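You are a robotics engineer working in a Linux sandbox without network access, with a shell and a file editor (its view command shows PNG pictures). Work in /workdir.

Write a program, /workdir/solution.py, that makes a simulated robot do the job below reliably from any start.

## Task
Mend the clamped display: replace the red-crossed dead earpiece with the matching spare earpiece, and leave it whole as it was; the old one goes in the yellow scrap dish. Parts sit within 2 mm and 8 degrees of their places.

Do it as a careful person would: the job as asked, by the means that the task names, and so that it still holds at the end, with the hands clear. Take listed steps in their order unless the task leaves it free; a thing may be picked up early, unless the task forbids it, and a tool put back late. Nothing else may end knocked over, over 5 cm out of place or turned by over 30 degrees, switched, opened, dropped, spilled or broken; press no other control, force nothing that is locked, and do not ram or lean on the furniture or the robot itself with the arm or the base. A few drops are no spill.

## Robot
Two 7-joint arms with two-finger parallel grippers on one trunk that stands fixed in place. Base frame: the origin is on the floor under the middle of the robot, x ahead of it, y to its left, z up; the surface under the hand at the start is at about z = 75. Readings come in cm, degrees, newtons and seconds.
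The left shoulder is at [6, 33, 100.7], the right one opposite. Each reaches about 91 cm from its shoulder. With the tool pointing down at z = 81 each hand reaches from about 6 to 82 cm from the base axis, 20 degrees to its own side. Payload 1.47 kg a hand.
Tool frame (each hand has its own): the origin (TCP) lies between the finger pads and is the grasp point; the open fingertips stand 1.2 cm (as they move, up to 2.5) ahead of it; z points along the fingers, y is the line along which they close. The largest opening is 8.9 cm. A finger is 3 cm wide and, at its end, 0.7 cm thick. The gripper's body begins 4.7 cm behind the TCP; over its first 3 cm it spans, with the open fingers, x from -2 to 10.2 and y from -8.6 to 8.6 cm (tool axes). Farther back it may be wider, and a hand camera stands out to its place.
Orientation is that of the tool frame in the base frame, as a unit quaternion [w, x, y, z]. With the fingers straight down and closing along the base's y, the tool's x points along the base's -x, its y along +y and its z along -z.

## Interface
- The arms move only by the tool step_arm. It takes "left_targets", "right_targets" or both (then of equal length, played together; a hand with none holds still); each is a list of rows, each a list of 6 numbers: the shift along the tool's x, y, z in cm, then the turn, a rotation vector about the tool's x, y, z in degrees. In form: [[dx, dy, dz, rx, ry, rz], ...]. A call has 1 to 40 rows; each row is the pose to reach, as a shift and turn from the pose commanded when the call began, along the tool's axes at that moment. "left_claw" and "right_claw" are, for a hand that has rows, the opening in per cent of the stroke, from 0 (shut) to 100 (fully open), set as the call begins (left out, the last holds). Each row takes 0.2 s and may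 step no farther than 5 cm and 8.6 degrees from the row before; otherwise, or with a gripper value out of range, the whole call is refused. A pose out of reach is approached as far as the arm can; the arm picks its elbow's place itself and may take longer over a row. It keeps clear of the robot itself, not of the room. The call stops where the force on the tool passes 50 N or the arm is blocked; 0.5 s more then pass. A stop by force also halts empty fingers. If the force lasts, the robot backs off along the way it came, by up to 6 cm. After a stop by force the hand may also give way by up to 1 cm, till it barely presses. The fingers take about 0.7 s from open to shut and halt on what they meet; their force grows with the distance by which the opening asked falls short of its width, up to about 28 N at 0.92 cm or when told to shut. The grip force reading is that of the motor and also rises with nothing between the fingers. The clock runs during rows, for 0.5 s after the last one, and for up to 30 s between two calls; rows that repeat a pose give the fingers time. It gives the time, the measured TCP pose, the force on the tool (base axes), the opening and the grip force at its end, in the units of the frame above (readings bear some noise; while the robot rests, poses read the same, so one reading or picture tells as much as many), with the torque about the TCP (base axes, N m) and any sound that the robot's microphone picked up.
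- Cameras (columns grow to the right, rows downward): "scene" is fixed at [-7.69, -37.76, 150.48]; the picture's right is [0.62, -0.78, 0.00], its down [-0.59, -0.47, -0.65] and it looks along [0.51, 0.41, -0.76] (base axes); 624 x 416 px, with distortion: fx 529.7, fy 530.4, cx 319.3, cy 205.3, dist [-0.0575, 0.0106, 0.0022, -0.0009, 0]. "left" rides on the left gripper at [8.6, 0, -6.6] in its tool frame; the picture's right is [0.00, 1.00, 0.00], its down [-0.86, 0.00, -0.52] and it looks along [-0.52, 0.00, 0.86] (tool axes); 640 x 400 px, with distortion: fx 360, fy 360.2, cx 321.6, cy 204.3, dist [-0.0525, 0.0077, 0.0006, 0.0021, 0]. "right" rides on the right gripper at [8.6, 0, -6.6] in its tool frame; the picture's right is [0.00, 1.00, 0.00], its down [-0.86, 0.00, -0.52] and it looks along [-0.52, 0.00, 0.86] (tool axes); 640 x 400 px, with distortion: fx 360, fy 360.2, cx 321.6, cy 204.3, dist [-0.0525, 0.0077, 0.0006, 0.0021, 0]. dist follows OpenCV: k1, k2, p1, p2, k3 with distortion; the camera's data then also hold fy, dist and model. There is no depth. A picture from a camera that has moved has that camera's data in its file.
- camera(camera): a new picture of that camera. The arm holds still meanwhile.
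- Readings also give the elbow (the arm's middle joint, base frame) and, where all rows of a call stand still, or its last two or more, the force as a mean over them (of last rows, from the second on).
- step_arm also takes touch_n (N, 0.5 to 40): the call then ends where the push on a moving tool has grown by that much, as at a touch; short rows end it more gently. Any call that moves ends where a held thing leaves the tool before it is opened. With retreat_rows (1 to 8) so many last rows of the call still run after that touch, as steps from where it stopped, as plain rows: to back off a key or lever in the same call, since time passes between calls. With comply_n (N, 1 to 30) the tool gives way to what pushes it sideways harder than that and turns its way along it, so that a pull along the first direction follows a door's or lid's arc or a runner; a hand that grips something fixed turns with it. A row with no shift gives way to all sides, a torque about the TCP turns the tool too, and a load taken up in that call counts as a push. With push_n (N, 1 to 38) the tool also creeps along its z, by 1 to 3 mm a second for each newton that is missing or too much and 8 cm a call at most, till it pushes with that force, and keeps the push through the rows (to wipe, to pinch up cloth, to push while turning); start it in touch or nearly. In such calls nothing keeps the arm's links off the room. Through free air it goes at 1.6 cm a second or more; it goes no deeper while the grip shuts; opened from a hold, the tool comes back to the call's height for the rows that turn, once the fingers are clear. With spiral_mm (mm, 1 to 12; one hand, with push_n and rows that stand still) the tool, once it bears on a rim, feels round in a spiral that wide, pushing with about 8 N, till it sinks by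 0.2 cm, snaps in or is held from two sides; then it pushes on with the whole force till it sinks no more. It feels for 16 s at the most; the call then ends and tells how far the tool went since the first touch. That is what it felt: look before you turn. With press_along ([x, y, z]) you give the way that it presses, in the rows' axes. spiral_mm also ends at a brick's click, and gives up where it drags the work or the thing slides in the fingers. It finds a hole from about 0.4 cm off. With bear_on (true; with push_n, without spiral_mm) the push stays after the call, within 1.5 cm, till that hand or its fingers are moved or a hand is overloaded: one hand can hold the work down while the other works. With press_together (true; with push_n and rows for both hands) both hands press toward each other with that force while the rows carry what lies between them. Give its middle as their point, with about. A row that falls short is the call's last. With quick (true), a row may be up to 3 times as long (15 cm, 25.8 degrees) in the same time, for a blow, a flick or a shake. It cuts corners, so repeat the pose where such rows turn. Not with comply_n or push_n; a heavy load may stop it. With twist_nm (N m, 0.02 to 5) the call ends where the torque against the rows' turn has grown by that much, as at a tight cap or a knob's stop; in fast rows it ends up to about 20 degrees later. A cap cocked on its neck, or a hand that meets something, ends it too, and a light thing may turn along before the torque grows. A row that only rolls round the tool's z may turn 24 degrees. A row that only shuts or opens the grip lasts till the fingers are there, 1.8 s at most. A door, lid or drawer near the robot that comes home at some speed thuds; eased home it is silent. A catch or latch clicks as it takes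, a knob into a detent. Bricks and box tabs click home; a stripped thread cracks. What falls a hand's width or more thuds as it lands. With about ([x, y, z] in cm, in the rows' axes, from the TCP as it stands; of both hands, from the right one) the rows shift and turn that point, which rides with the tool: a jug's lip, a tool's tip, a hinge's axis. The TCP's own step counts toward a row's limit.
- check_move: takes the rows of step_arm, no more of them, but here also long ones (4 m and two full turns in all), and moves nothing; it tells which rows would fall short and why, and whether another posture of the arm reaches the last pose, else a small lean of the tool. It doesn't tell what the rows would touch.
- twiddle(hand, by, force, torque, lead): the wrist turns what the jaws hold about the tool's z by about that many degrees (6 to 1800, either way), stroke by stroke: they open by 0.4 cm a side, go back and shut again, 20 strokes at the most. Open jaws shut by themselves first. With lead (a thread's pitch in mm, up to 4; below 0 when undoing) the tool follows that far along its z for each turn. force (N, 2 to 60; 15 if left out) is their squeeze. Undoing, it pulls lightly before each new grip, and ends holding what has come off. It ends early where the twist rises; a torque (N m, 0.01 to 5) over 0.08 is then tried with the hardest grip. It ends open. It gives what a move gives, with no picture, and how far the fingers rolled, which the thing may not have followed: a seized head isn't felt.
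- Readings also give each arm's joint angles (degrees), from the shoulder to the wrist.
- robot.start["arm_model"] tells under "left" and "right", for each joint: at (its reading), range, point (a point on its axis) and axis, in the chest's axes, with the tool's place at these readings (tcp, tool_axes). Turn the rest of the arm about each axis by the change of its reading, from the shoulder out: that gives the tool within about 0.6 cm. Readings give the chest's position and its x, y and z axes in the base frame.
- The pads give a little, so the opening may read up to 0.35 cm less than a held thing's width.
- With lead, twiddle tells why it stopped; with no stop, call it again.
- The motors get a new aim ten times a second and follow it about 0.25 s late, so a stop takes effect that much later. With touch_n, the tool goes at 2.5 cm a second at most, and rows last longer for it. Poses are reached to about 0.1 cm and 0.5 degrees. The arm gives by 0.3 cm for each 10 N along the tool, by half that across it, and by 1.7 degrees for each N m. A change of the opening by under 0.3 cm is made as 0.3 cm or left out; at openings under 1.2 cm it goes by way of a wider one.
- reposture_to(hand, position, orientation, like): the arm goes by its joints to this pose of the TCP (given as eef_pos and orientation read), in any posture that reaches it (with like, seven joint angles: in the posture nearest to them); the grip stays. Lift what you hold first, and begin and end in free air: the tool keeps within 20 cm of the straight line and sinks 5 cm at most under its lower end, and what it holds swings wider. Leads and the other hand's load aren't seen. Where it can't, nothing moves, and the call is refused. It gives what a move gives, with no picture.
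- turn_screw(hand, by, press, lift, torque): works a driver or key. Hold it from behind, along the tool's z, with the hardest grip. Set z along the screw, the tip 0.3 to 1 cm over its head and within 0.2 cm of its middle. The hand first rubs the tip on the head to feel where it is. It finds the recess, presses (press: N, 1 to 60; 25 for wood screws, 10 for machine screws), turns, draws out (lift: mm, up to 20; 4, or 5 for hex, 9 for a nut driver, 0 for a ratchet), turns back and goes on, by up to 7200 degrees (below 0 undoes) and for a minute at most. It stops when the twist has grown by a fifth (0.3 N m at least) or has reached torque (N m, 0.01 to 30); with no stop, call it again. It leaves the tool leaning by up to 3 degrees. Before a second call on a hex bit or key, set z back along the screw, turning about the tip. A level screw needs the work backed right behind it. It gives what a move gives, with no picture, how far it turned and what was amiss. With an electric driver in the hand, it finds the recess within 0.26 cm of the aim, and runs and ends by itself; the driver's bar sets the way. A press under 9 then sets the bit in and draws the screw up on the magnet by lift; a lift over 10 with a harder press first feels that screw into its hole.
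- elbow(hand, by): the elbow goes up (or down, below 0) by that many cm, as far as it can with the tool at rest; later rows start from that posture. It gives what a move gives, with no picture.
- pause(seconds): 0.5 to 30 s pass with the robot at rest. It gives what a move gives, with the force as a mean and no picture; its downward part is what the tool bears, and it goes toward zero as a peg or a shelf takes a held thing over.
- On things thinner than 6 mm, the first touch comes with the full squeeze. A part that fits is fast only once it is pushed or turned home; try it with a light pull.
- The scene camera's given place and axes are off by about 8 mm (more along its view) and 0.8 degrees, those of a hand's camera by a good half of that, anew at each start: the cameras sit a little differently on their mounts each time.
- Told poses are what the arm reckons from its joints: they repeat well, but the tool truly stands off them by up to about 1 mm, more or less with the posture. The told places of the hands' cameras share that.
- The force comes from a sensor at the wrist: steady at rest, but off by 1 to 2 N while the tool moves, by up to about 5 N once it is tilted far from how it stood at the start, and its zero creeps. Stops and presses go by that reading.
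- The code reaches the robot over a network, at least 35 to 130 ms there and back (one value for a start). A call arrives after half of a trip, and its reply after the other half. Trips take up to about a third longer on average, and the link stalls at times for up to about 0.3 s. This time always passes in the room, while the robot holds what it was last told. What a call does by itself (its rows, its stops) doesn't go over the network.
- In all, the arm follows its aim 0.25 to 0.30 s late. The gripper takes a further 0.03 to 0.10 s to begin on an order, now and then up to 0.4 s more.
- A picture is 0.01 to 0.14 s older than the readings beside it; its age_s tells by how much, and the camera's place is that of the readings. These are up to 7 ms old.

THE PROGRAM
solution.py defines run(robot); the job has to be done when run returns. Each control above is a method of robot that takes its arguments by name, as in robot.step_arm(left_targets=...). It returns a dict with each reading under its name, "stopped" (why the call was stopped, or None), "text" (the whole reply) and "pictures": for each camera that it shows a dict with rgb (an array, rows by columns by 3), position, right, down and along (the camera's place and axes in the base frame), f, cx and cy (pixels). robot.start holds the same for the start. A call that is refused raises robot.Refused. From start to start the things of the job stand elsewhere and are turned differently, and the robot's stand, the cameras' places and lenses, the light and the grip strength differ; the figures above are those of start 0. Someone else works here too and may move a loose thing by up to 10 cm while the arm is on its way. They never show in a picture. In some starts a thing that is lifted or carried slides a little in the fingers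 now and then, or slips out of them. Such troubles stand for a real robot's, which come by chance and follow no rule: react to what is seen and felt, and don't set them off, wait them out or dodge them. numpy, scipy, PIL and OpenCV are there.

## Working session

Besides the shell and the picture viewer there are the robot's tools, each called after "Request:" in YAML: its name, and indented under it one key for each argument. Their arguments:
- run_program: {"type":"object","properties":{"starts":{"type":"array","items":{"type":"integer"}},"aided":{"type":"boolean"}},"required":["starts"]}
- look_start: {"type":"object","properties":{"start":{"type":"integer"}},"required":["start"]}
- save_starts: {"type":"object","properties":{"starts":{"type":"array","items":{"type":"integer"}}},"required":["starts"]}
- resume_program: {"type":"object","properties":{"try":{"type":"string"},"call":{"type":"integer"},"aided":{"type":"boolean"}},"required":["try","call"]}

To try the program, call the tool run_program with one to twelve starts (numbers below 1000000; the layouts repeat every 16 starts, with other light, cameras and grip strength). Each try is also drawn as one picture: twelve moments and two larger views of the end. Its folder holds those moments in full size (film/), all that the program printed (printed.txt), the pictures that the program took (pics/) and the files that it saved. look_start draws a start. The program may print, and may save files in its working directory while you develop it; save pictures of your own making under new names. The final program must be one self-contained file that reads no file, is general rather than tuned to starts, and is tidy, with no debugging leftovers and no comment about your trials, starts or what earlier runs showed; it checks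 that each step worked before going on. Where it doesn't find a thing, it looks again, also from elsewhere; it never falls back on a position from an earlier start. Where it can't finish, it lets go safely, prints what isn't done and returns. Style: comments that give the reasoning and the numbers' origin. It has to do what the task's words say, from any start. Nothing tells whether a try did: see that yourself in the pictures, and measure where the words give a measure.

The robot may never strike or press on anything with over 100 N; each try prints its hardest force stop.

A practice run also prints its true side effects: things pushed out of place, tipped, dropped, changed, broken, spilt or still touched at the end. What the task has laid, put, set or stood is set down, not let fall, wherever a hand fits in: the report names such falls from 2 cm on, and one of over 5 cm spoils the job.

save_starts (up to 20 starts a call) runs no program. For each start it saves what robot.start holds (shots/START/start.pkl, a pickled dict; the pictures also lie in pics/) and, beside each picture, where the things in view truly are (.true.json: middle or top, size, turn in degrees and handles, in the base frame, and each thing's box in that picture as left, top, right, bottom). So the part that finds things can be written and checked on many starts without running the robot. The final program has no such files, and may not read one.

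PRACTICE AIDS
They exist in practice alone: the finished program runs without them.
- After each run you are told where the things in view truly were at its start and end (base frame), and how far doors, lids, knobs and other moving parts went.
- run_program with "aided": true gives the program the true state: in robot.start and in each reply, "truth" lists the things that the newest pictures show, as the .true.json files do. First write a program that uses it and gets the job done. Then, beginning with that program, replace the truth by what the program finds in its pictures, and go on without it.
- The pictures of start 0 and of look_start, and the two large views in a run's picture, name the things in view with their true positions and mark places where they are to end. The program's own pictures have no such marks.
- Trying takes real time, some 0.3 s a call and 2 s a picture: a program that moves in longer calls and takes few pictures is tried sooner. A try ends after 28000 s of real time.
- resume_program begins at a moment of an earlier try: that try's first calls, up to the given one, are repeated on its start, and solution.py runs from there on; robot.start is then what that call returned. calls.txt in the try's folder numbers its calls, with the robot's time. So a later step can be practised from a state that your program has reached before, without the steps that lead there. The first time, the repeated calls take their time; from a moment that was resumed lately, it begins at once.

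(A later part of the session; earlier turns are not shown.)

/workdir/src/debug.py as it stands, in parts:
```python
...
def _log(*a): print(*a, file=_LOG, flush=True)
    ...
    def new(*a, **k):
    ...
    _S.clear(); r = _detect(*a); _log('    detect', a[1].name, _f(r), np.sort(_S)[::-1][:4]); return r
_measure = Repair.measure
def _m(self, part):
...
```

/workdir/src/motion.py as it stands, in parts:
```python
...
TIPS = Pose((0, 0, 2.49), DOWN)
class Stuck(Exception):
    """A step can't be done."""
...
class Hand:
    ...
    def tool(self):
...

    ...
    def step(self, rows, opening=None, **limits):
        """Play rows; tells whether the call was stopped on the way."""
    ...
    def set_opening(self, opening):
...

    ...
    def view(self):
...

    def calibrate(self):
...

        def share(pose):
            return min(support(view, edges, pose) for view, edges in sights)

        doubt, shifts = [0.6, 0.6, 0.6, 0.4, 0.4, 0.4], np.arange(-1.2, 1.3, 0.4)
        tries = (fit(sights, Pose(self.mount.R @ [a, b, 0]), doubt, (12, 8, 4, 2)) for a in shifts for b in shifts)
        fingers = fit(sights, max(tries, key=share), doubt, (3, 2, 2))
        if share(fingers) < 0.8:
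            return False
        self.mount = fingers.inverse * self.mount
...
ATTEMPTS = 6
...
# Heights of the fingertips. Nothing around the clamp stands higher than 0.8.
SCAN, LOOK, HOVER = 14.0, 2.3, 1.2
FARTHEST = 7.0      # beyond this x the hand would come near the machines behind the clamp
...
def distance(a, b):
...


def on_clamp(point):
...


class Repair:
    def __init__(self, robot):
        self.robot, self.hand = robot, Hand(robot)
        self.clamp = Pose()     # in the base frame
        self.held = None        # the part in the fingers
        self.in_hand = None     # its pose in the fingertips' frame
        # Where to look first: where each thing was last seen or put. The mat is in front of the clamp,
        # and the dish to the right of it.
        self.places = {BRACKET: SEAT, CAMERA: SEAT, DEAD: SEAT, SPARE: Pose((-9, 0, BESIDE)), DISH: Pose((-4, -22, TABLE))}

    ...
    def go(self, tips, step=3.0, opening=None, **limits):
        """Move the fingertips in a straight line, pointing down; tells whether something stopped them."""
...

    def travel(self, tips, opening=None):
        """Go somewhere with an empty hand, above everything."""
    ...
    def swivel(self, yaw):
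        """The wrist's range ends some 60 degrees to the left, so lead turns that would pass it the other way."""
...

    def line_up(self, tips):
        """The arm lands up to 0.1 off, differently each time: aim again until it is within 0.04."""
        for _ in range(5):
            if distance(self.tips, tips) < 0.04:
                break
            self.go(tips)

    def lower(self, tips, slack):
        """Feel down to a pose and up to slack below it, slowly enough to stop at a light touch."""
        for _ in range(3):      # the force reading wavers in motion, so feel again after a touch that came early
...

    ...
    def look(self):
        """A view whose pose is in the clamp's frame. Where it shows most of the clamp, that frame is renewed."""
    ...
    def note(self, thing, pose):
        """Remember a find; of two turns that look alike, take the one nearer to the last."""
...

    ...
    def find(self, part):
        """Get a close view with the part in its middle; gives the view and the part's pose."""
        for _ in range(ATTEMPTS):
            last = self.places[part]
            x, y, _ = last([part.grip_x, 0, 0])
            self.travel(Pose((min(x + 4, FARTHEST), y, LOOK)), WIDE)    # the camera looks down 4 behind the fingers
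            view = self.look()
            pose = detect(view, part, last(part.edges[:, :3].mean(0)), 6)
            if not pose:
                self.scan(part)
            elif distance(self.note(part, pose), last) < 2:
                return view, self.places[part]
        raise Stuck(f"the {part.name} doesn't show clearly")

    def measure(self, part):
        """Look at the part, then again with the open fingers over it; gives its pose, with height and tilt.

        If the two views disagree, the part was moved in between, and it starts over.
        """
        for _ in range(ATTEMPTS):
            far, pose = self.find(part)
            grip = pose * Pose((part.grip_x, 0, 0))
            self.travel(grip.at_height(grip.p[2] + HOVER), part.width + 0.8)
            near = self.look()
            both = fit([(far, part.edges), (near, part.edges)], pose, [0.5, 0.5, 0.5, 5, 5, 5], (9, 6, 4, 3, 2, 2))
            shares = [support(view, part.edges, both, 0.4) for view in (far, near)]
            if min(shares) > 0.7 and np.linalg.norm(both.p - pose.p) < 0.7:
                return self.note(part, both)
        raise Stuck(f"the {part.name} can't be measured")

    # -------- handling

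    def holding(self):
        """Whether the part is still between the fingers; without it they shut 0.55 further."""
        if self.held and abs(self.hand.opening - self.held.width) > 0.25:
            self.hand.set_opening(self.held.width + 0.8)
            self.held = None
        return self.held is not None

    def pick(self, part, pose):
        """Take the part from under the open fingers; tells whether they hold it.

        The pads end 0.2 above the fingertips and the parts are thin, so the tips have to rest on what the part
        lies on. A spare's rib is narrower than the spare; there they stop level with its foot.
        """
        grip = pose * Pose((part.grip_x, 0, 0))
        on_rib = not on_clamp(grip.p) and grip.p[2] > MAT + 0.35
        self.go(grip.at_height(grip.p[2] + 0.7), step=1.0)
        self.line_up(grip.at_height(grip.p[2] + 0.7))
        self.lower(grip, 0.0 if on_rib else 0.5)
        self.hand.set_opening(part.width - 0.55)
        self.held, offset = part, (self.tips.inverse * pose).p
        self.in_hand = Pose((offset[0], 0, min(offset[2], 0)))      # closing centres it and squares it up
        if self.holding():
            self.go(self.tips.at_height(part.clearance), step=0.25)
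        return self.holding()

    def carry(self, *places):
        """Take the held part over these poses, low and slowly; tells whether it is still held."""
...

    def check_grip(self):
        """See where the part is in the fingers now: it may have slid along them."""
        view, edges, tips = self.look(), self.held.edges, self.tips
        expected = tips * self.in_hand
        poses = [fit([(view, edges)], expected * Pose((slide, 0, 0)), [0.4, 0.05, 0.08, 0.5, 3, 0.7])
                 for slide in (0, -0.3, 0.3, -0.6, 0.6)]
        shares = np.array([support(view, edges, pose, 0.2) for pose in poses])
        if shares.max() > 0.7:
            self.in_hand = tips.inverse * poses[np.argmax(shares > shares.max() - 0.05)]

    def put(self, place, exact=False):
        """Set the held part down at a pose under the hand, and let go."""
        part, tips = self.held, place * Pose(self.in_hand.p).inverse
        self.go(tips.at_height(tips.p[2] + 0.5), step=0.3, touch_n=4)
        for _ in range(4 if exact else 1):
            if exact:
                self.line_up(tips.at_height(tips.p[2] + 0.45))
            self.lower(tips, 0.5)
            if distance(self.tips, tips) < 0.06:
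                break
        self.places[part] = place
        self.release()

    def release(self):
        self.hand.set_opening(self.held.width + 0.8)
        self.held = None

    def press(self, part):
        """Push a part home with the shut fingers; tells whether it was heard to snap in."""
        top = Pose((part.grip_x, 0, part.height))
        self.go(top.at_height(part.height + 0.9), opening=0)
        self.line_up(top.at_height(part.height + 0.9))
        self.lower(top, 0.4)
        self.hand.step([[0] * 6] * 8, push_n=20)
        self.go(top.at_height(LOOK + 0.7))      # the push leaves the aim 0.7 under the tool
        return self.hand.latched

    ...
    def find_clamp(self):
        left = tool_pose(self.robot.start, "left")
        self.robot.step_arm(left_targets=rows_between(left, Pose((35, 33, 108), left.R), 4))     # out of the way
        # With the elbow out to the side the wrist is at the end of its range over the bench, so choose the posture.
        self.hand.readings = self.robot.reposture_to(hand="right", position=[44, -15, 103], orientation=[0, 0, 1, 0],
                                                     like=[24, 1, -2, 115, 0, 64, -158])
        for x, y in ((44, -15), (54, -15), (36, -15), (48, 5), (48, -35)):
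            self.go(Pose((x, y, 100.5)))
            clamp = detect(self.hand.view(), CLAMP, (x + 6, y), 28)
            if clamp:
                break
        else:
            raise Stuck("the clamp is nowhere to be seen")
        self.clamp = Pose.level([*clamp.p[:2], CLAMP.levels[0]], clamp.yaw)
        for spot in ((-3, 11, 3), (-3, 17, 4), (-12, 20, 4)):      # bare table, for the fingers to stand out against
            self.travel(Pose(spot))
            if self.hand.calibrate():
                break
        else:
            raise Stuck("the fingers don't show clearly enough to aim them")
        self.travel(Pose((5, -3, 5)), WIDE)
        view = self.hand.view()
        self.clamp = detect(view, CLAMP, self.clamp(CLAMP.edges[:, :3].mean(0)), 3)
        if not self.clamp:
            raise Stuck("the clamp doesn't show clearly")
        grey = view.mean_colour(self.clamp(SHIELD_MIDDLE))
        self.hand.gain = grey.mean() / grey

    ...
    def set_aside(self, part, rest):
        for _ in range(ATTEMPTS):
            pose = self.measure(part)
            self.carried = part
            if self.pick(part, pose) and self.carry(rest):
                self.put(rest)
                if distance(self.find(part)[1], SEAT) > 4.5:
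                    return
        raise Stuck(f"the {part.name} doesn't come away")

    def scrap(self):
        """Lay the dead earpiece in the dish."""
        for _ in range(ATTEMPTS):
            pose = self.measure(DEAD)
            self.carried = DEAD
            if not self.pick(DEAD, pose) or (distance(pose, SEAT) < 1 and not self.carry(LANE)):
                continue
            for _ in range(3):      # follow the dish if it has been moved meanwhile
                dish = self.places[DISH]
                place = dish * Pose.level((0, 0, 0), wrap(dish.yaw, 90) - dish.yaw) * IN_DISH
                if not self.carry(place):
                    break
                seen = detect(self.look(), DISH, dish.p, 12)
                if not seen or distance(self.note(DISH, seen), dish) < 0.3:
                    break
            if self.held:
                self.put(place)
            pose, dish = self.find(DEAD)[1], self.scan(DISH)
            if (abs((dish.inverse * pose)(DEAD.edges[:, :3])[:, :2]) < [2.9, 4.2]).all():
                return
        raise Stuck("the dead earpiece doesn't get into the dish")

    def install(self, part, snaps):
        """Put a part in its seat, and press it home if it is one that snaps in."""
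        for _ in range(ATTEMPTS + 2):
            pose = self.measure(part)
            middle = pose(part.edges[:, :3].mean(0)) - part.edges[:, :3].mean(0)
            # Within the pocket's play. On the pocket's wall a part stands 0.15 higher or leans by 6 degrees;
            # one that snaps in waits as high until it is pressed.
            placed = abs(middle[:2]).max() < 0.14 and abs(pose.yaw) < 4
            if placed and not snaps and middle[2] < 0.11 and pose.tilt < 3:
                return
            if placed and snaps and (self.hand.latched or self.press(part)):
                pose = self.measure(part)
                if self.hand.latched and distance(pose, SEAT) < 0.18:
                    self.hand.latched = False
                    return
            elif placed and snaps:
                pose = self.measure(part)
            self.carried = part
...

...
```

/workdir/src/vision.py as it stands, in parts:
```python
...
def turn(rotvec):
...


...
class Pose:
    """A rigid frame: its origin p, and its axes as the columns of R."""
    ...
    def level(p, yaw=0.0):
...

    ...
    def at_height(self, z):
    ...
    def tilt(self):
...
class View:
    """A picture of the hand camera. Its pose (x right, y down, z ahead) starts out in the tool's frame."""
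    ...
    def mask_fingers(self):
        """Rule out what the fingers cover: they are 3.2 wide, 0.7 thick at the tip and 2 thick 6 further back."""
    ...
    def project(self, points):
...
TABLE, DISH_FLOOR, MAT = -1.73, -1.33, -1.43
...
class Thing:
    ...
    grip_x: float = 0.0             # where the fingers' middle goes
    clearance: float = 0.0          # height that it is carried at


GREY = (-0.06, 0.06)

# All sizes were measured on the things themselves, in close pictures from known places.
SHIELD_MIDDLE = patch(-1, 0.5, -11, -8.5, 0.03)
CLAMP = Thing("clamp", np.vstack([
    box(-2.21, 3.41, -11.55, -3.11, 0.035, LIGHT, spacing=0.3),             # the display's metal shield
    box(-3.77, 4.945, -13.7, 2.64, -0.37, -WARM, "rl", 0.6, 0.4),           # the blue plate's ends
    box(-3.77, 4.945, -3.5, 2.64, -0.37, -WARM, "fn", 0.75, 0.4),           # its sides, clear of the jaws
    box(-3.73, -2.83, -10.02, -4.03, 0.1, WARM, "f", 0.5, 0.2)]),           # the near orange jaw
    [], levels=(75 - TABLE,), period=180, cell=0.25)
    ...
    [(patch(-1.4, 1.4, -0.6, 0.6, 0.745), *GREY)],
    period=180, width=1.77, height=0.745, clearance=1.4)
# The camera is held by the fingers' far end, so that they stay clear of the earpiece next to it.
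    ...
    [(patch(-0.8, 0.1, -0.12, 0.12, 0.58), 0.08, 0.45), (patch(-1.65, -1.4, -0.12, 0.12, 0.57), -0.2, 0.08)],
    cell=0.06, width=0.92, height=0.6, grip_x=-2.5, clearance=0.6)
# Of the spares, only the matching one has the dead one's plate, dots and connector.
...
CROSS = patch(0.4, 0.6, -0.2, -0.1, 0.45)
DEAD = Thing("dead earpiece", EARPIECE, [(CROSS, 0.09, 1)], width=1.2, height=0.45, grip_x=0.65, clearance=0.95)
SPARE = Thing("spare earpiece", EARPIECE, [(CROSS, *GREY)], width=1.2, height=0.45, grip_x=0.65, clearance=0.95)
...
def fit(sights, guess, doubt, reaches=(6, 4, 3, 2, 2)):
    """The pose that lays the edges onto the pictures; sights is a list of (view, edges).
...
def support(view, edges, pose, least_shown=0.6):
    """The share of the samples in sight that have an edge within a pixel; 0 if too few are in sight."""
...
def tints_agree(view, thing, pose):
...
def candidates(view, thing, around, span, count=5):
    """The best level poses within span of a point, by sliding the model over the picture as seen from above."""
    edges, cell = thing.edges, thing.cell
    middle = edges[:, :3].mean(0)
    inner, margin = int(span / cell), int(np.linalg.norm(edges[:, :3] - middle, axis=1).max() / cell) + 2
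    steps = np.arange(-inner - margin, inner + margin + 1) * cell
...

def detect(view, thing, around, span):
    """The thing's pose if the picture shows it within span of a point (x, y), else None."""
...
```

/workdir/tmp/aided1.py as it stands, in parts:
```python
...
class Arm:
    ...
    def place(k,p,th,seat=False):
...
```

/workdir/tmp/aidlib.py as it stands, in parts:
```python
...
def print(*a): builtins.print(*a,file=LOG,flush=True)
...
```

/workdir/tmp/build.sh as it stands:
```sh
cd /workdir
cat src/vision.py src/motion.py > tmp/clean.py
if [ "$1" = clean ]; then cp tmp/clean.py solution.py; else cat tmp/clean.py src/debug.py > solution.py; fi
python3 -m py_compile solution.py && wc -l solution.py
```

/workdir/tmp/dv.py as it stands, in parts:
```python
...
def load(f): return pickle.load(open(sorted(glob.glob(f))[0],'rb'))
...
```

View /workdir/tmp/a.png

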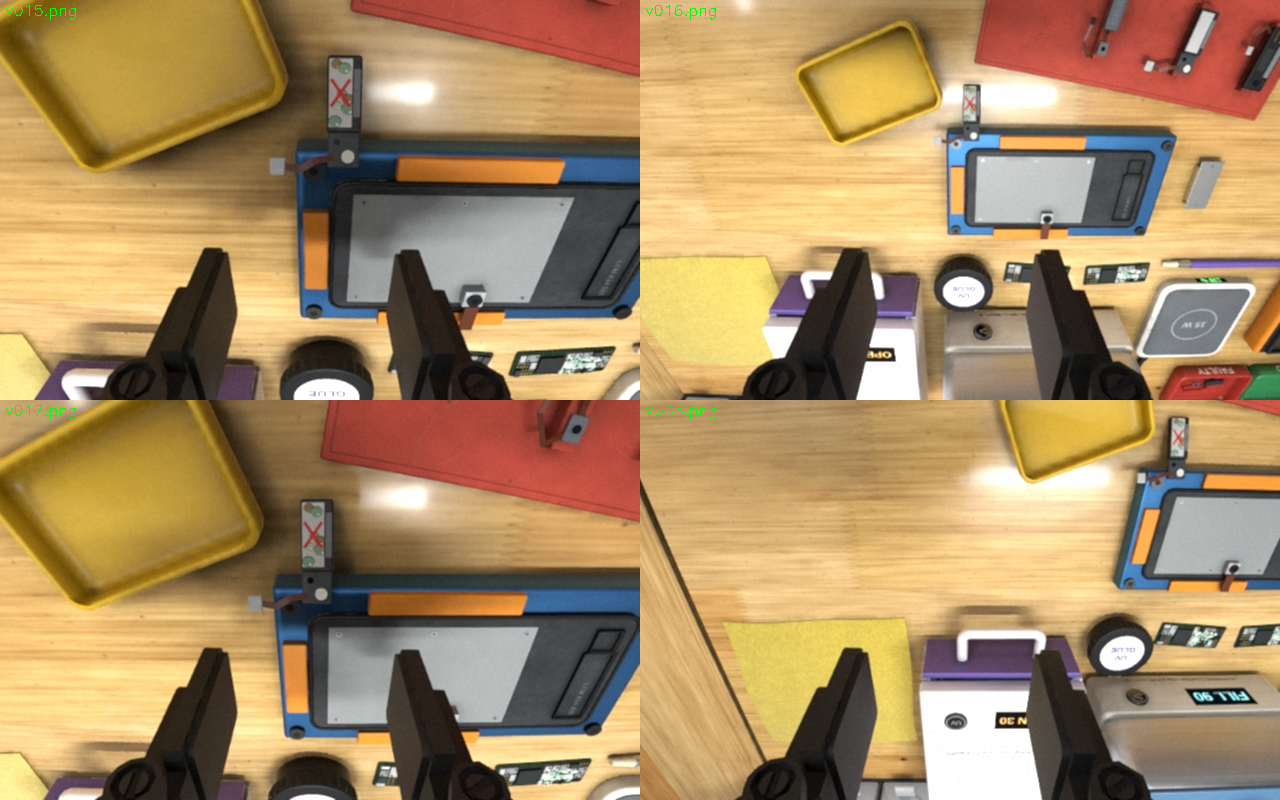

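```bash
cd /workdir; python3 - <<'E'
s=open('src/vision.py').read()
i=s.index("def detect(")
s=s[:i]+'''def best_fit(sights, guesses, doubt, reaches=(6, 4, 3, 2, 2), least_shown=0.6):
    """The best supported of the fits from several guesses, and its support. Near ties go to the earlier guess."""
    best, best_share = None, -1.0
    for guess in guesses:
        pose = fit(sights, guess, doubt, reaches)
        share = min(support(view, edges, pose, least_shown) for view, edges in sights)
        if share > best_share + 0.03:
            best, best_share = pose, share
        if best_share > 0.97:
            break
    return best, best_share


def leanings(thing, pose):
    """The thing tipped about its middle to each side, as when it has fallen against an edge."""
    middle = Pose(thing.middle)
    return [pose * middle * Pose(R=turn(tip)) * middle.inverse for tip in ((0, 25, 0), (0, -25, 0), (25, 0, 0), (-25, 0, 0))]


def detect(view, thing, around, span):
    """The thing's pose if the picture shows it within span of a point (x, y), else None."""
    sights = [(view, thing.edges)]
    guesses = [guess for level in thing.levels for guess in candidates(view, thing, [*around[:2], level], span)]
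    finds = [best_fit(sights, [guess], [0.5, 0.5, 0.4, 2, 2, 10]) for guess in guesses]
    finds = [(pose, share) for pose, share in finds if tints_agree(view, thing, pose)]
    if thing.width and all(share < 0.9 for _, share in finds):
        tipped = [best_fit(sights, leanings(thing, pose), [0.7, 0.7, 0.7, 15, 15, 10]) for pose, share in finds if share > 0.4]
        finds += [(pose, share - 0.05) for pose, share in tipped if tints_agree(view, thing, pose)]     # freer, so trusted less
    pose, share = max(finds, key=lambda find: find[1], default=(None, 0))
    return pose if share > 0.8 else None      # lookalikes have up to 0.75 of the edges
'''
s=s.replace('''    clearance: float = 0.0          # height that it is carried at
''','''    clearance: float = 0.0          # height that it is carried at
    body: tuple = (0.0, 0.0)        # from where to where along x it can be gripped

    @property
    def middle(self):
        return self.edges[:, :3].mean(0)
''')
s=s.replace("    middle = edges[:, :3].mean(0)\n","    middle = thing.middle\n")
s=s.replace("clearance=1.4)","clearance=1.4, body=(-2.1, 2.1))").replace("clearance=0.6)","clearance=0.6, body=(-1.98, -1.05))").replace("clearance=0.95)","clearance=0.95, body=(-0.85, 1.75))")
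open('src/vision.py','w').write(s)

s=open('src/motion.py').read()
def sub(a,b):
    global s
    assert s.count(a)==1,(a,s.count(a))
    s=s.replace(a,b)
def method(name,new):
    global s
    i=s.index(f"    def {name}(");j=min(x for x in (s.find("\n    def ",i+5),s.find("\n    # ----",i+5),s.find("\n\ndef ",i+5),s.find("\n\n# ----",i+5),s.find("\n    @",i+5)) if x>0)
    s=s[:i]+new.strip("\n")+"\n"+s[j:]
sub('''        def share(pose):
            return min(support(view, edges, pose) for view, edges in sights)

        doubt, shifts = [0.6, 0.6, 0.6, 0.4, 0.4, 0.4], np.arange(-1.2, 1.3, 0.4)
        tries = (fit(sights, Pose(self.mount.R @ [a, b, 0]), doubt, (12, 8, 4, 2)) for a in shifts for b in shifts)
        fingers = fit(sights, max(tries, key=share), doubt, (3, 2, 2))
        if share(fingers) < 0.8:
''','''        doubt, shifts = [0.6, 0.6, 0.6, 0.4, 0.4, 0.4], (0, -0.4, 0.4, -0.8, 0.8, -1.2, 1.2)
        fingers, _ = best_fit(sights, [Pose(self.mount.R @ [a, b, 0]) for a in shifts for b in shifts], doubt, (12, 8, 4, 2))
        fingers, share = best_fit(sights, [fingers], doubt, (3, 2, 2))
        if share < 0.8:
''')
method("line_up",'''
    def line_up(self, tips):
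        """The joints move in steps worth up to 0.1 at the tips: nudge sideways until they land within 0.045."""
        for _ in range(10):
            if distance(self.tips, tips) < 0.045:
                break
            miss = (tips.p - self.tips.p) * [1, 1, 0]
            self.hand.step([[*(0.6 * self.hand.tool.R.T @ self.clamp.R @ miss).tolist(), 0, 0, 0]] * 2)
''')
sub("pose = detect(view, part, last(part.edges[:, :3].mean(0)), 6)","pose = detect(view, part, last(part.middle), 6)")
sub("self.clamp = detect(view, CLAMP, self.clamp(CLAMP.edges[:, :3].mean(0)), 3)\n        if not self.clamp:\n            raise Stuck(\"the clamp doesn't show clearly\")\n",
    "clamp = detect(view, CLAMP, self.clamp(CLAMP.middle), 3)\n        if not clamp:\n            raise Stuck(\"the clamp doesn't show clearly\")\n        self.clamp = clamp\n")
sub("middle = pose(part.edges[:, :3].mean(0)) - part.edges[:, :3].mean(0)","middle = pose(part.middle) - part.middle")
method("measure",'''
    def measure(self, part):
        """Look at the part, then again with the open fingers over it; gives its pose, with height and tilt.

        If the two views disagree, the part was moved in between, and it starts over.
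        """
        for _ in range(ATTEMPTS):
            far, pose = self.find(part)
            grip = grip_on(part, pose)
            self.travel(grip.at_height(pose(part.middle)[2] + HOVER), part.width + 0.8)
            sights = [(far, part.edges), (self.look(), part.edges)]
            # One view leaves the distance unsure, so the guesses lie along its line of sight.
            ray = pose(part.middle) - far.pose.p
            guesses = [Pose(pose.p + stretch * ray, pose.R) for stretch in (0, -0.04, 0.04)]
            both, share = best_fit(sights, guesses, [0.5, 0.5, 0.5, 6, 6, 5], (9, 6, 4, 3, 2, 2), 0.4)
            if share > 0.7:
                return self.note(part, both)
        raise Stuck(f"the {part.name} can't be measured")
''')
method("holding",'''
    def holding(self):
        """Whether the part is still between the fingers; without it they shut 0.55 further."""
        if self.held and abs(self.hand.opening - self.held.width) > 0.25:
            self.release()
        return self.held is not None
''')
method("pick",'''
    def pick(self, part, pose):
        """Take the part from under the open fingers; tells whether they hold it.

        The pads end 0.2 above the fingertips and the parts are thin, so the tips have to rest on what the part
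        lies on. A spare's rib is narrower than the spare; there they stop level with its foot.
        """
        grip = grip_on(part, pose)
        on_rib = not on_clamp(grip.p) and grip.p[2] > MAT + 0.35
        self.go(grip.at_height(self.tips.p[2]))
        self.go(grip.at_height(grip.p[2] + 0.5), step=0.3, touch_n=4)
        self.lower(grip, 0.0 if on_rib else 0.5)
        self.hand.set_opening(part.width - 0.55)
        seen = self.tips.inverse * pose     # closing centres the part and squares it up, but leaves its pitch
        self.held, self.in_hand = part, Pose(seen.p * [1, 0, 1], turn([0, -np.degrees(np.arcsin(seen.R[2, 0])), 0]))
        if self.holding():
            self.go(self.tips.at_height(part.clearance), step=0.25)
        return self.holding()
''')
method("carry",'''
    def tips_for(self, place):
        """Where the fingertips are when the held part's foot is at a place."""
        body = self.in_hand([(x, 0, 0) for x in self.held.body])
        return place * Pose((np.mean(self.held.body) - body[:, 0].mean(), -body[:, 1].mean(), max(0, -body[:, 2].min())))

    def carry(self, place):
        """Take the held part over a place, low and slowly; tells whether it is still held."""
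        tips = self.tips_for(place).at_height(self.held.clearance)
        self.swivel(tips.yaw)
        if self.go(tips, step=1.0) and self.holding():
            raise Stuck(f"something is in the way of the {self.held.name}")
        return self.holding()
''')
method("check_grip",'''
    def check_grip(self):
        """See where the part is in the fingers now: it may have slid along them."""
        sights = [(self.look(), self.held.edges)]
        guesses = [self.tips * Pose((slide, 0, 0)) * self.in_hand for slide in (0, -0.3, 0.3, -0.6, 0.6)]
        pose, share = best_fit(sights, guesses, [0.4, 0.05, 0.08, 0.5, 3, 0.7], least_shown=0.2)
        if share > 0.7:
            self.in_hand = self.tips.inverse * pose
''')
method("put",'''
    def put(self, place, exact=False):
        """Set the held part down at a place under the hand, and let go."""
        tips = self.tips_for(place)
        self.go(tips.at_height(tips.p[2] + 0.5), step=0.3, touch_n=4)
        self.lower(tips, 0.5)
        if exact:
            self.line_up(tips)
        self.release()
''')
method("release",'''
    def release(self):
        self.places[self.held] = self.tips * self.in_hand
        self.hand.set_opening(self.held.width + 0.8)
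        self.held = None
''')
sub("        self.line_up(top.at_height(part.height + 0.9))\n","")
s=s.replace("            self.carried = part\n","").replace("            self.carried = DEAD\n","")
sub('''class Repair:
''','''def grip_on(part, pose):
    """Where the fingertips go to take a part: beside its body, at the height of its lowest end."""
    ends = pose([(x, 0, 0) for x in part.body])
    x = part.grip_x
    if abs(pose.R[2, 0]) > 0.2:     # it leans on something, which the 3.2 wide fingers have to miss
        x = np.mean(part.body) - 1.1 * np.sign(pose.R[2, 0])
    return Pose.level([*pose((x, 0, part.height / 2))[:2], ends[:, 2].min()], pose.yaw)


class Repair:
''')
s=s.replace("SCAN, LOOK, HOVER = 14.0, 2.3, 1.2","SCAN, LOOK = 14.0, 2.3\nHOVER = 0.7        # over a part's top")
open('src/motion.py','w').write(s)
s=open('src/debug.py').read()
s=s[:s.index("_measure = Repair.measure")]+'''_bf = best_fit; _B = []
def best_fit(*a, **k):
    r = _bf(*a, **k); _B.append(r[1]); return r
for _n in ('measure', 'check_grip'):
    def _m(self, *a, _old=getattr(Repair, _n)):
        r = _old(self, *a); _log('    share', round(_B[-1], 2)); return r
    setattr(Repair, _n, _m)
'''
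open('src/debug.py','w').write(s)
E
bash tmp/build.sh
cat > tmp/rv.py <<'E'
"replay helper: views saved by the debug build"
import sys,pickle,glob,time
sys.path.insert(0,'/workdir/tmp')
from clean import *
np.set_printoptions(precision=2,suppress=True,linewidth=170)
def rview(d,n):
    P=pickle.load(open(f'{d}/v{n:03d}.pkl','rb'));P['rgb']=cv2.imread(f'{d}/v{n:03d}.png')[:,:,::-1]
    v=View(P,Pose(*P['mount']),P['w'],P['gain']);v.mask_fingers();v.pose=Pose(*P['tool'])*v.pose
    c=Pose(*P['clamp']);s=fit([(v,CLAMP.edges)],c,[.3,.3,.3,.6,.6,.6],(9,6,4,3,2))
    if support(v,CLAMP.edges,s)>.8:c=s
    v.pose=c.inverse*v.pose;v.tips=c.inverse*Pose(*P['tool'])*TIPS
    return v
def f(x):
    if x is None: return 'None'
    rv=Rotation.from_matrix(turn([0,0,-x.yaw])@x.R).as_rotvec(degrees=True)
    return f"<{x.p[0]:.2f},{x.p[1]:.2f},{x.p[2]:.2f} y{x.yaw:.1f} r{rv[0]:.1f} p{rv[1]:.1f}>"
def gam(im,g=.6): return (255*(np.clip(im[:,:,::-1],0,255)/255.)**g).astype(np.uint8)
def draw(view,edges,pose,sc=2,half=None):
    im=cv2.resize(gam(view.rgb,.7),None,fx=sc,fy=sc,interpolation=cv2.INTER_CUBIC)
    uv=(view.project(pose(edges[:,:3]))+.5)*sc-.5
    for a in uv: cv2.circle(im,tuple(np.round(a).astype(int)),1,(0,255,0),-1)
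    return im if half is None else cv2.getRectSubPix(im,(2*half,2*half),tuple(map(float,uv.mean(0).round())))
E
python3 - <<'E'
import sys;sys.path.insert(0,'/workdir/tmp')
from rv import *
for n in (15,16,17,18,19,35):
    v=rview('/workdir/runs/016_start16',n);t=time.time();p=detect(v,DEAD,[-5,-12],6 if n in(15,17) else 15);print(n,f(p),p and support(v,DEAD.edges,p),time.time()-t)
E
```

```text
815 solution.py
15 <-6.03,-12.01,-1.36 y0.1 r-4.5 p-24.2> 0.98 0.47521090507507324
16 <-6.51,-12.08,-0.05 y1.5 r-0.6 p-0.1> 0.92 1.5150706768035889
17 <-6.04,-11.96,-1.30 y-0.1 r2.6 p-27.4> 1.0 0.5797076225280762
18 None None 1.6755201816558838
19 <-6.05,-11.99,-1.28 y0.1 r0.9 p-25.3> 1.0 1.6480295658111572
35 <-6.04,-12.09,-1.17 y0.5 r-0.2 p-24.7> 1.0 1.647662878036499
```

Request:
run_program:
  starts: [16,20,21,25,26,29]

```text
start 16: the program ran to its end; ended at 214 s after 160 calls; force stops 0; side effects: none; picture: runs/017_start16/film.png
truly, at the start (base frame, cm): matching spare earpiece middle [33.3, -7.1, 76.2], turned -100.0 degrees; earpiece bracket middle [43.2, -8.0, 77.1], turned -90.0 degrees; red-crossed dead earpiece middle [44.4, -9.0, 76.9], turned -90.0 degrees; yellow scrap dish top [36.3, -26.7, 75.4], turned -69.0 degrees; yellow scrap dish middle [36.3, -26.7, 75.8], turned -69.0 degrees; curing button middle [57.0, -34.0, 81.3], slid to -0.0 (shut 0.0, open 0.2); glue pot lid middle [53.8, -20.3, 76.6], turned -90.0 degrees; narrow spare earpiece middle [32.4, -12.1, 76.2], turned -100.0 degrees; broad spare earpiece middle [34.1, -1.5, 76.2], turned -100.0 degrees; cleaner lid middle [63.3, -13.5, 86.7], turned to -0.0 degrees (shut 0.0, open 105.0); ultraviolet glue pot middle [53.8, -20.3, 75.9], turned -90.0 degrees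; cleaner start button middle [57.6, -18.5, 78.3], slid to -0.0 (shut 0.0, open 0.2); test button middle [54.5, 12.5, 77.3], slid to -0.0 (shut 0.0, open 0.2); red spares mat middle [32.8, -8.9, 75.5], turned -100.0 degrees; glue brush middle [52.0, 3.8, 75.4], turned -90.0 degrees; logic board middle [53.5, -13.5, 75.1], turned -95.0 degrees
truly, at the end (base frame, cm): matching spare earpiece middle [44.4, -9.0, 76.9], turned -90.0 degrees; earpiece bracket middle [43.2, -8.0, 77.1], turned -90.0 degrees; red-crossed dead earpiece middle [36.3, -26.6, 75.6], turned -69.0 degrees; yellow scrap dish top [36.3, -26.7, 75.4], turned -69.0 degrees; broad spare earpiece middle [34.1, -1.5, 76.2], turned -100.0 degrees; narrow spare earpiece middle [32.4, -12.1, 76.2], turned -100.0 degrees; red spares mat middle [32.8, -8.9, 75.5], turned -100.0 degrees; logic board middle [53.5, -6.0, 75.1], turned -86.0 degrees; logic board middle [53.5, -13.5, 75.1], turned -95.0 degrees; cleaner lid middle [63.3, -13.5, 86.7], turned to -0.0 degrees (shut 0.0, open 105.0); glue pot lid middle [53.8, -20.3, 76.6], turned -90.0 degrees; cleaner start button middle [57.6, -18.5, 78.3], slid to -0.0 (shut 0.0, open 0.2); glue brush middle [52.0, 3.8, 75.4], turned -90.0 degrees; ultraviolet glue pot middle [53.8, -20.3, 75.9], turned -90.0 degrees; ultrasonic cleaner middle [63.5, -13.5, 80.7], turned -90.0 degrees; charging pad middle [59.5, 3.2, 75.5], turned -90.0 degrees
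truly, parts that move: curing button slides from 0 (shut) to 2 (open) mm: -0 at the start, -0 to -0 on the way, -0 at the end; cleaner lid turns from 0 (shut) to 105 (open) degrees: -0 at the start, -0 to -0 on the way, -0 at the end; cleaner start button slides from 0 (shut) to 2 (open) mm: -0 at the start, -0 to -0 on the way, -0 at the end; test button slides from 0 (shut) to 2 (open) mm: -0 at the start, -0 to -0 on the way, -0 at the end; heat dial turns from 0 (shut) to 180 (open) degrees: 0 at the start, 0 to 0 on the way, 0 at the end; curing drawer slides from 0 (shut) to 150 (open) mm: 0 at the start, 0 to 0 on the way, 0 at the end; heating plate switch turns from -9 (shut) to 9 (open) degrees: -9 at the start, -9 to -9 on the way, -9 at the end
The earpiece is replaced.

start 20: the program ran to its end; ended at 217 s after 157 calls; force stops 0; side effects: none; picture: runs/017_start20/film.png
truly, at the start (base frame, cm): matching spare earpiece middle [32.7, -1.1, 76.2], turned -86.0 degrees; earpiece bracket middle [43.2, -3.0, 77.1], turned -90.0 degrees; red-crossed dead earpiece middle [44.4, -4.0, 76.9], turned -90.0 degrees; yellow scrap dish top [33.3, -26.5, 75.4], turned -111.0 degrees; curing button middle [57.0, -29.0, 81.3], slid to -0.0 (shut 0.0, open 0.2); glue brush middle [52.0, 8.8, 75.4], turned -90.0 degrees; test button middle [54.5, 17.5, 77.3], slid to -0.0 (shut 0.0, open 0.2); cleaner lid middle [63.3, -8.5, 86.7], turned to -0.0 degrees (shut 0.0, open 105.0); broad spare earpiece middle [32.2, 4.5, 76.2], turned -86.0 degrees; logic board middle [53.5, -1.0, 75.1], turned -86.0 degrees; charging pad middle [59.5, 8.2, 75.5], turned -90.0 degrees; yellow scrap dish middle [33.3, -26.5, 75.8], turned -111.0 degrees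; speaker tester middle [57.5, 20.5, 76.3], turned -90.0 degrees; glue pot lid middle [53.8, -15.3, 76.6], turned -90.0 degrees; red spares mat middle [32.7, -3.0, 75.5], turned -86.0 degrees; curing drawer middle [60.4, -25.5, 76.5], slid to 0.0 (shut 0.0, open 15.0)
truly, at the end (base frame, cm): matching spare earpiece middle [44.5, -4.0, 76.9], turned -90.0 degrees; earpiece bracket middle [43.2, -3.0, 77.1], turned -90.0 degrees; red-crossed dead earpiece middle [33.3, -26.6, 75.6], turned -111.0 degrees; yellow scrap dish top [33.3, -26.5, 75.4], turned -111.0 degrees; narrow spare earpiece middle [33.1, -6.2, 76.2], turned -86.0 degrees; red spares mat middle [32.7, -3.0, 75.5], turned -86.0 degrees; logic board middle [53.5, -1.0, 75.1], turned -86.0 degrees; logic board middle [53.5, -8.5, 75.1], turned -95.0 degrees; cleaner lid middle [63.3, -8.5, 86.7], turned to -0.0 degrees (shut 0.0, open 105.0); glue pot lid middle [53.8, -15.3, 76.6], turned -90.0 degrees; glue brush middle [52.0, 8.8, 75.4], turned -90.0 degrees; cleaner start button middle [57.6, -13.5, 78.3], slid to -0.0 (shut 0.0, open 0.2); ultraviolet glue pot middle [53.8, -15.3, 75.9], turned -90.0 degrees; ultrasonic cleaner middle [63.5, -8.5, 80.7], turned -90.0 degrees; charging pad middle [59.5, 8.2, 75.5], turned -90.0 degrees; test button middle [54.5, 17.5, 77.3], slid to -0.0 (shut 0.0, open 0.2)
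truly, parts that move: curing button slides from 0 (shut) to 2 (open) mm: -0 at the start, -0 to -0 on the way, -0 at the end; test button slides from 0 (shut) to 2 (open) mm: -0 at the start, -0 to -0 on the way, -0 at the end; cleaner lid turns from 0 (shut) to 105 (open) degrees: -0 at the start, -0 to -0 on the way, -0 at the end; curing drawer slides from 0 (shut) to 150 (open) mm: 0 at the start, 0 to 0 on the way, 0 at the end; cleaner start button slides from 0 (shut) to 2 (open) mm: -0 at the start, -0 to -0 on the way, -0 at the end; heat dial turns from 0 (shut) to 180 (open) degrees: 0 at the start, 0 to 0 on the way, 0 at the end
The earpiece is replaced.

start 21: the program ran to its end; ended at 221 s after 160 calls; force stops 0; side effects: none; picture: runs/017_start21/film.png
truly, at the start (base frame, cm): matching spare earpiece middle [32.8, -13.6, 76.2], turned -96.0 degrees; earpiece bracket middle [43.2, -13.0, 77.1], turned -90.0 degrees; red-crossed dead earpiece middle [44.4, -14.0, 76.9], turned -90.0 degrees; yellow scrap dish top [42.1, -42.3, 75.4], turned -68.0 degrees; yellow scrap dish middle [42.1, -42.3, 75.8], turned -68.0 degrees; curing button middle [57.0, -39.0, 81.3], slid to -0.0 (shut 0.0, open 0.2); broad spare earpiece middle [33.2, -7.9, 76.2], turned -96.0 degrees; yellow microfibre cloth middle [59.8, -51.2, 75.1], its own corners [[51.6, -43.3, 75.1], [51.9, -59.0, 75.1], [67.6, -59.0, 75.1], [67.3, -43.2, 75.1]], 100% lying open; curing drawer middle [60.4, -35.5, 76.5], slid to 0.0 (shut 0.0, open 15.0); curing box middle [63.5, -35.5, 78.1], turned -90.0 degrees; glue brush middle [52.0, -1.2, 75.4], turned -90.0 degrees; red spares mat middle [32.4, -15.4, 75.5], turned -96.0 degrees; cleaner lid middle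 [63.3, -18.5, 86.7], turned to -0.0 degrees (shut 0.0, open 105.0); narrow spare earpiece middle [32.3, -18.7, 76.2], turned -96.0 degrees; test button middle [54.5, 7.5, 77.3], slid to -0.0 (shut 0.0, open 0.2); glue pot lid middle [53.8, -25.3, 76.6], turned -90.0 degrees
truly, at the end (base frame, cm): matching spare earpiece middle [44.4, -14.0, 76.9], turned -90.0 degrees; earpiece bracket middle [43.2, -13.0, 77.1], turned -90.0 degrees; red-crossed dead earpiece middle [41.8, -42.1, 75.6], turned -68.0 degrees; yellow scrap dish top [42.1, -42.3, 75.4], turned -68.0 degrees; broad spare earpiece middle [33.2, -7.9, 76.2], turned -96.0 degrees; logic board middle [53.5, -11.0, 75.1], turned -86.0 degrees; red spares mat middle [32.4, -15.4, 75.5], turned -96.0 degrees; narrow spare earpiece middle [32.3, -18.7, 76.2], turned -96.0 degrees; logic board middle [53.5, -18.5, 75.1], turned -95.0 degrees; cleaner lid middle [63.3, -18.5, 86.7], turned to -0.0 degrees (shut 0.0, open 105.0); glue pot lid middle [53.8, -25.3, 76.6], turned -90.0 degrees; cleaner start button middle [57.6, -23.5, 78.3], slid to -0.0 (shut 0.0, open 0.2); glue brush middle [52.0, -1.2, 75.4], turned -90.0 degrees; ultraviolet glue pot middle [53.8, -25.3, 75.9], turned -90.0 degrees; ultrasonic cleaner middle [63.5, -18.5, 80.7], turned -90.0 degrees; charging pad middle [59.5, -1.8, 75.5], turned -90.0 degrees
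truly, parts that move: curing button slides from 0 (shut) to 2 (open) mm: -0 at the start, -0 to -0 on the way, -0 at the end; curing drawer slides from 0 (shut) to 150 (open) mm: 0 at the start, 0 to 0 on the way, 0 at the end; cleaner lid turns from 0 (shut) to 105 (open) degrees: -0 at the start, -0 to -0 on the way, -0 at the end; test button slides from 0 (shut) to 2 (open) mm: -0 at the start, -0 to -0 on the way, -0 at the end; heating plate switch turns from -9 (shut) to 9 (open) degrees: -9 at the start, -9 to -9 on the way, -9 at the end; cleaner start button slides from 0 (shut) to 2 (open) mm: -0 at the start, -0 to -0 on the way, -0 at the end; heat dial turns from 0 (shut) to 180 (open) degrees: 0 at the start, 0 to 0 on the way, 0 at the end
The earpiece is replaced.

start 25: the program ran to its end; ended at 212 s after 157 calls; force stops 0; side effects: none; picture: runs/017_start25/film.png
truly, at the start (base frame, cm): matching spare earpiece middle [37.2, 1.6, 76.2], turned -93.0 degrees; earpiece bracket middle [48.2, -3.0, 77.1], turned -90.0 degrees; red-crossed dead earpiece middle [49.4, -4.0, 76.9], turned -90.0 degrees; yellow scrap dish top [50.1, -25.6, 75.4], turned -65.0 degrees; curing button middle [62.0, -29.0, 81.3], slid to -0.0 (shut 0.0, open 0.2); yellow scrap dish middle [50.1, -25.6, 75.8], turned -65.0 degrees; glue pot lid middle [58.8, -15.3, 76.6], turned -90.0 degrees; curing drawer middle [65.4, -25.5, 76.5], slid to 0.0 (shut 0.0, open 15.0); curing box middle [68.5, -25.5, 78.1], turned -90.0 degrees; ultraviolet glue pot middle [58.8, -15.3, 75.9], turned -90.0 degrees; broad spare earpiece middle [37.4, 7.2, 76.2], turned -93.0 degrees; cleaner start button middle [62.6, -13.5, 78.3], slid to -0.0 (shut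 0.0, open 0.2); yellow microfibre cloth middle [64.8, -41.2, 75.1], its own corners [[56.6, -33.3, 75.1], [56.9, -49.0, 75.1], [72.6, -49.0, 75.1], [72.3, -33.2, 75.1]], 100% lying open; cleaner lid middle [68.3, -8.5, 86.7], turned to -0.0 degrees (shut 0.0, open 105.0); narrow spare earpiece middle [37.0, -3.5, 76.2], turned -93.0 degrees; red spares mat middle [37.0, -0.3, 75.5], turned -93.0 degrees
truly, at the end (base frame, cm): matching spare earpiece middle [49.4, -4.0, 76.9], turned -90.0 degrees; earpiece bracket middle [48.2, -3.0, 77.1], turned -90.0 degrees; red-crossed dead earpiece middle [49.9, -25.6, 75.6], turned -64.0 degrees; yellow scrap dish top [50.1, -25.6, 75.4], turned -65.0 degrees; narrow spare earpiece middle [37.0, -3.5, 76.2], turned -93.0 degrees; logic board middle [58.5, -1.0, 75.1], turned -86.0 degrees; logic board middle [58.5, -8.5, 75.1], turned -95.0 degrees; red spares mat middle [37.0, -0.3, 75.5], turned -93.0 degrees; cleaner lid middle [68.3, -8.5, 86.7], turned to -0.0 degrees (shut 0.0, open 105.0); broad spare earpiece middle [37.4, 7.2, 76.2], turned -93.0 degrees; glue pot lid middle [58.8, -15.3, 76.6], turned -90.0 degrees; cleaner start button middle [62.6, -13.5, 78.3], slid to -0.0 (shut 0.0, open 0.2); glue brush middle [57.0, 8.8, 75.4], turned -90.0 degrees; ultraviolet glue pot middle [58.8, -15.3, 75.9], turned -90.0 degrees; ultrasonic cleaner middle [68.5, -8.5, 80.7], turned -90.0 degrees; charging pad middle [64.5, 8.2, 75.5], turned -90.0 degrees
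truly, parts that move: curing button slides from 0 (shut) to 2 (open) mm: -0 at the start, -0 to -0 on the way, -0 at the end; curing drawer slides from 0 (shut) to 150 (open) mm: 0 at the start, 0 to 0 on the way, 0 at the end; cleaner start button slides from 0 (shut) to 2 (open) mm: -0 at the start, -0 to -0 on the way, -0 at the end; cleaner lid turns from 0 (shut) to 105 (open) degrees: -0 at the start, -0 to -0 on the way, -0 at the end; test button slides from 0 (shut) to 2 (open) mm: -0 at the start, -0 to -0 on the way, -0 at the end; heat dial turns from 0 (shut) to 180 (open) degrees: 0 at the start, 0 to 0 on the way, 0 at the end
The earpiece is replaced.

start 26: the program ran to its end; ended at 212 s after 155 calls; force stops 0; side effects: none; picture: runs/017_start26/film.png
truly, at the start (base frame, cm): matching spare earpiece middle [32.9, -9.3, 76.2], turned -91.0 degrees; earpiece bracket middle [43.2, -8.0, 77.1], turned -90.0 degrees; red-crossed dead earpiece middle [44.4, -9.0, 76.9], turned -90.0 degrees; yellow scrap dish top [38.6, -29.1, 75.4], turned -65.0 degrees; test button middle [54.5, 12.5, 77.3], slid to -0.0 (shut 0.0, open 0.2); glue brush middle [52.0, 3.8, 75.4], turned -90.0 degrees; curing button middle [57.0, -34.0, 81.3], slid to -0.0 (shut 0.0, open 0.2); charging pad middle [59.5, 3.2, 75.5], turned -90.0 degrees; speaker tester middle [57.5, 15.5, 76.3], turned -90.0 degrees; logic board middle [53.5, -6.0, 75.1], turned -86.0 degrees; broad spare earpiece middle [32.8, -3.6, 76.2], turned -91.0 degrees; cleaner lid middle [63.3, -13.5, 86.7], turned to -0.0 degrees (shut 0.0, open 105.0); yellow microfibre cloth middle [59.8, -46.2, 75.1], its own corners [[51.6, -38.3, 75.1], [51.9, -54.0, 75.1], [67.6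, -54.0, 75.1], [67.3, -38.2, 75.1]], 100% lying open; heat dial middle [55.3, 26.4, 77.9], turned to 0.0 degrees (shut 0.0, open 180.0); logic board middle [53.5, -13.5, 75.1], turned -95.0 degrees; red spares mat middle [32.7, -11.1, 75.5], turned -91.0 degrees
truly, at the end (base frame, cm): matching spare earpiece middle [44.4, -9.0, 76.9], turned -90.0 degrees; earpiece bracket middle [43.2, -8.0, 77.1], turned -91.0 degrees; red-crossed dead earpiece middle [38.6, -29.1, 75.6], turned -64.0 degrees; yellow scrap dish top [38.6, -29.1, 75.4], turned -65.0 degrees; broad spare earpiece middle [32.8, -3.6, 76.2], turned -91.0 degrees; logic board middle [53.5, -6.0, 75.1], turned -86.0 degrees; red spares mat middle [32.7, -11.1, 75.5], turned -91.0 degrees; logic board middle [53.5, -13.5, 75.1], turned -95.0 degrees; cleaner lid middle [63.3, -13.5, 86.7], turned to -0.0 degrees (shut 0.0, open 105.0); glue pot lid middle [53.8, -20.3, 76.6], turned -90.0 degrees; cleaner start button middle [57.6, -18.5, 78.3], slid to -0.0 (shut 0.0, open 0.2); glue brush middle [52.0, 3.8, 75.4], turned -90.0 degrees; ultraviolet glue pot middle [53.8, -20.3, 75.9], turned -90.0 degrees; ultrasonic cleaner middle [63.5, -13.5, 80.7], turned -90.0 degrees; charging pad middle [59.5, 3.2, 75.5], turned -90.0 degrees; yellow scrap dish middle [38.6, -29.1, 75.8], turned -65.0 degrees
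truly, parts that move: test button slides from 0 (shut) to 2 (open) mm: -0 at the start, -0 to -0 on the way, -0 at the end; curing button slides from 0 (shut) to 2 (open) mm: -0 at the start, -0 to -0 on the way, -0 at the end; cleaner lid turns from 0 (shut) to 105 (open) degrees: -0 at the start, -0 to -0 on the way, -0 at the end; heat dial turns from 0 (shut) to 180 (open) degrees: 0 at the start, 0 to 0 on the way, 0 at the end; curing drawer slides from 0 (shut) to 150 (open) mm: 0 at the start, 0 to 0 on the way, 0 at the end; cleaner start button slides from 0 (shut) to 2 (open) mm: -0 at the start, -0 to -0 on the way, -0 at the end; cells drawer slides from 0 (shut) to 95 (open) mm: 0 at the start, 0 to 0 on the way, 0 at the end; swabs drawer slides from 0 (shut) to 95 (open) mm: 0 at the start, 0 to 0 on the way, 0 at the end
The earpiece is replaced.

start 29: the program ran to its end; ended at 215 s after 156 calls; force stops 0; side effects: none; picture: runs/017_start29/film.png
truly, at the start (base frame, cm): matching spare earpiece middle [33.2, -6.9, 76.2], turned -91.0 degrees; earpiece bracket middle [43.2, -8.0, 77.1], turned -90.0 degrees; red-crossed dead earpiece middle [44.4, -9.0, 76.9], turned -90.0 degrees; yellow scrap dish top [36.8, -32.2, 75.4], turned -76.0 degrees; cleaner lid middle [63.3, -13.5, 86.7], turned to -0.0 degrees (shut 0.0, open 105.0); curing button middle [57.0, -34.0, 81.3], slid to -0.0 (shut 0.0, open 0.2); test button middle [54.5, 12.5, 77.3], slid to -0.0 (shut 0.0, open 0.2); glue brush middle [52.0, 3.8, 75.4], turned -90.0 degrees; charging pad middle [59.5, 3.2, 75.5], turned -90.0 degrees; logic board middle [53.5, -6.0, 75.1], turned -86.0 degrees; blue bottle cap middle [81.0, -6.5, 91.3], turned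 -90.0 degrees; speaker tester middle [57.5, 15.5, 76.3], turned -90.0 degrees; ultrasonic cleaner middle [63.5, -13.5, 80.7], turned -90.0 degrees; yellow microfibre cloth middle [59.8, -46.2, 75.1], its own corners [[51.6, -38.3, 75.1], [51.9, -54.0, 75.1], [67.6, -54.0, 75.1], [67.3, -38.2, 75.1]], 100% lying open; yellow scrap dish middle [36.8, -32.2, 75.8], turned -76.0 degrees; logic board middle [53.5, -13.5, 75.1], turned -95.0 degrees
truly, at the end (base frame, cm): matching spare earpiece middle [44.4, -9.0, 76.9], turned -90.0 degrees; earpiece bracket middle [43.2, -8.0, 77.1], turned -90.0 degrees; red-crossed dead earpiece middle [36.8, -32.1, 75.6], turned -75.0 degrees; yellow scrap dish top [36.8, -32.2, 75.4], turned -76.0 degrees; narrow spare earpiece middle [33.2, -11.9, 76.2], turned -91.0 degrees; red spares mat middle [33.0, -8.7, 75.5], turned -91.0 degrees; logic board middle [53.5, -6.0, 75.1], turned -86.0 degrees; broad spare earpiece middle [33.1, -1.2, 76.2], turned -91.0 degrees; logic board middle [53.5, -13.5, 75.1], turned -95.0 degrees; cleaner lid middle [63.3, -13.5, 86.7], turned to -0.0 degrees (shut 0.0, open 105.0); glue pot lid middle [53.8, -20.3, 76.6], turned -90.0 degrees; glue brush middle [52.0, 3.8, 75.4], turned -90.0 degrees; cleaner start button middle [57.6, -18.5, 78.3], slid to -0.0 (shut 0.0, open 0.2); ultraviolet glue pot middle [53.8, -20.3, 75.9], turned -90.0 degrees; ultrasonic cleaner middle [63.5, -13.5, 80.7], turned -90.0 degrees; charging pad middle [59.5, 3.2, 75.5], turned -90.0 degrees
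truly, parts that move: cleaner lid turns from 0 (shut) to 105 (open) degrees: -0 at the start, -0 to -0 on the way, -0 at the end; curing button slides from 0 (shut) to 2 (open) mm: -0 at the start, -0 to -0 on the way, -0 at the end; test button slides from 0 (shut) to 2 (open) mm: -0 at the start, -0 to -0 on the way, -0 at the end; curing drawer slides from 0 (shut) to 150 (open) mm: 0 at the start, 0 to 0 on the way, 0 at the end; heat dial turns from 0 (shut) to 180 (open) degrees: 0 at the start, 0 to 0 on the way, 0 at the end; heating plate switch turns from -9 (shut) to 9 (open) degrees: -9 at the start, -9 to -9 on the way, -9 at the end; cleaner start button slides from 0 (shut) to 2 (open) mm: -0 at the start, -0 to -0 on the way, -0 at the end; cells drawer slides from 0 (shut) to 95 (open) mm: 0 at the start, 0 to 0 on the way, 0 at the end
The earpiece is replaced.
```

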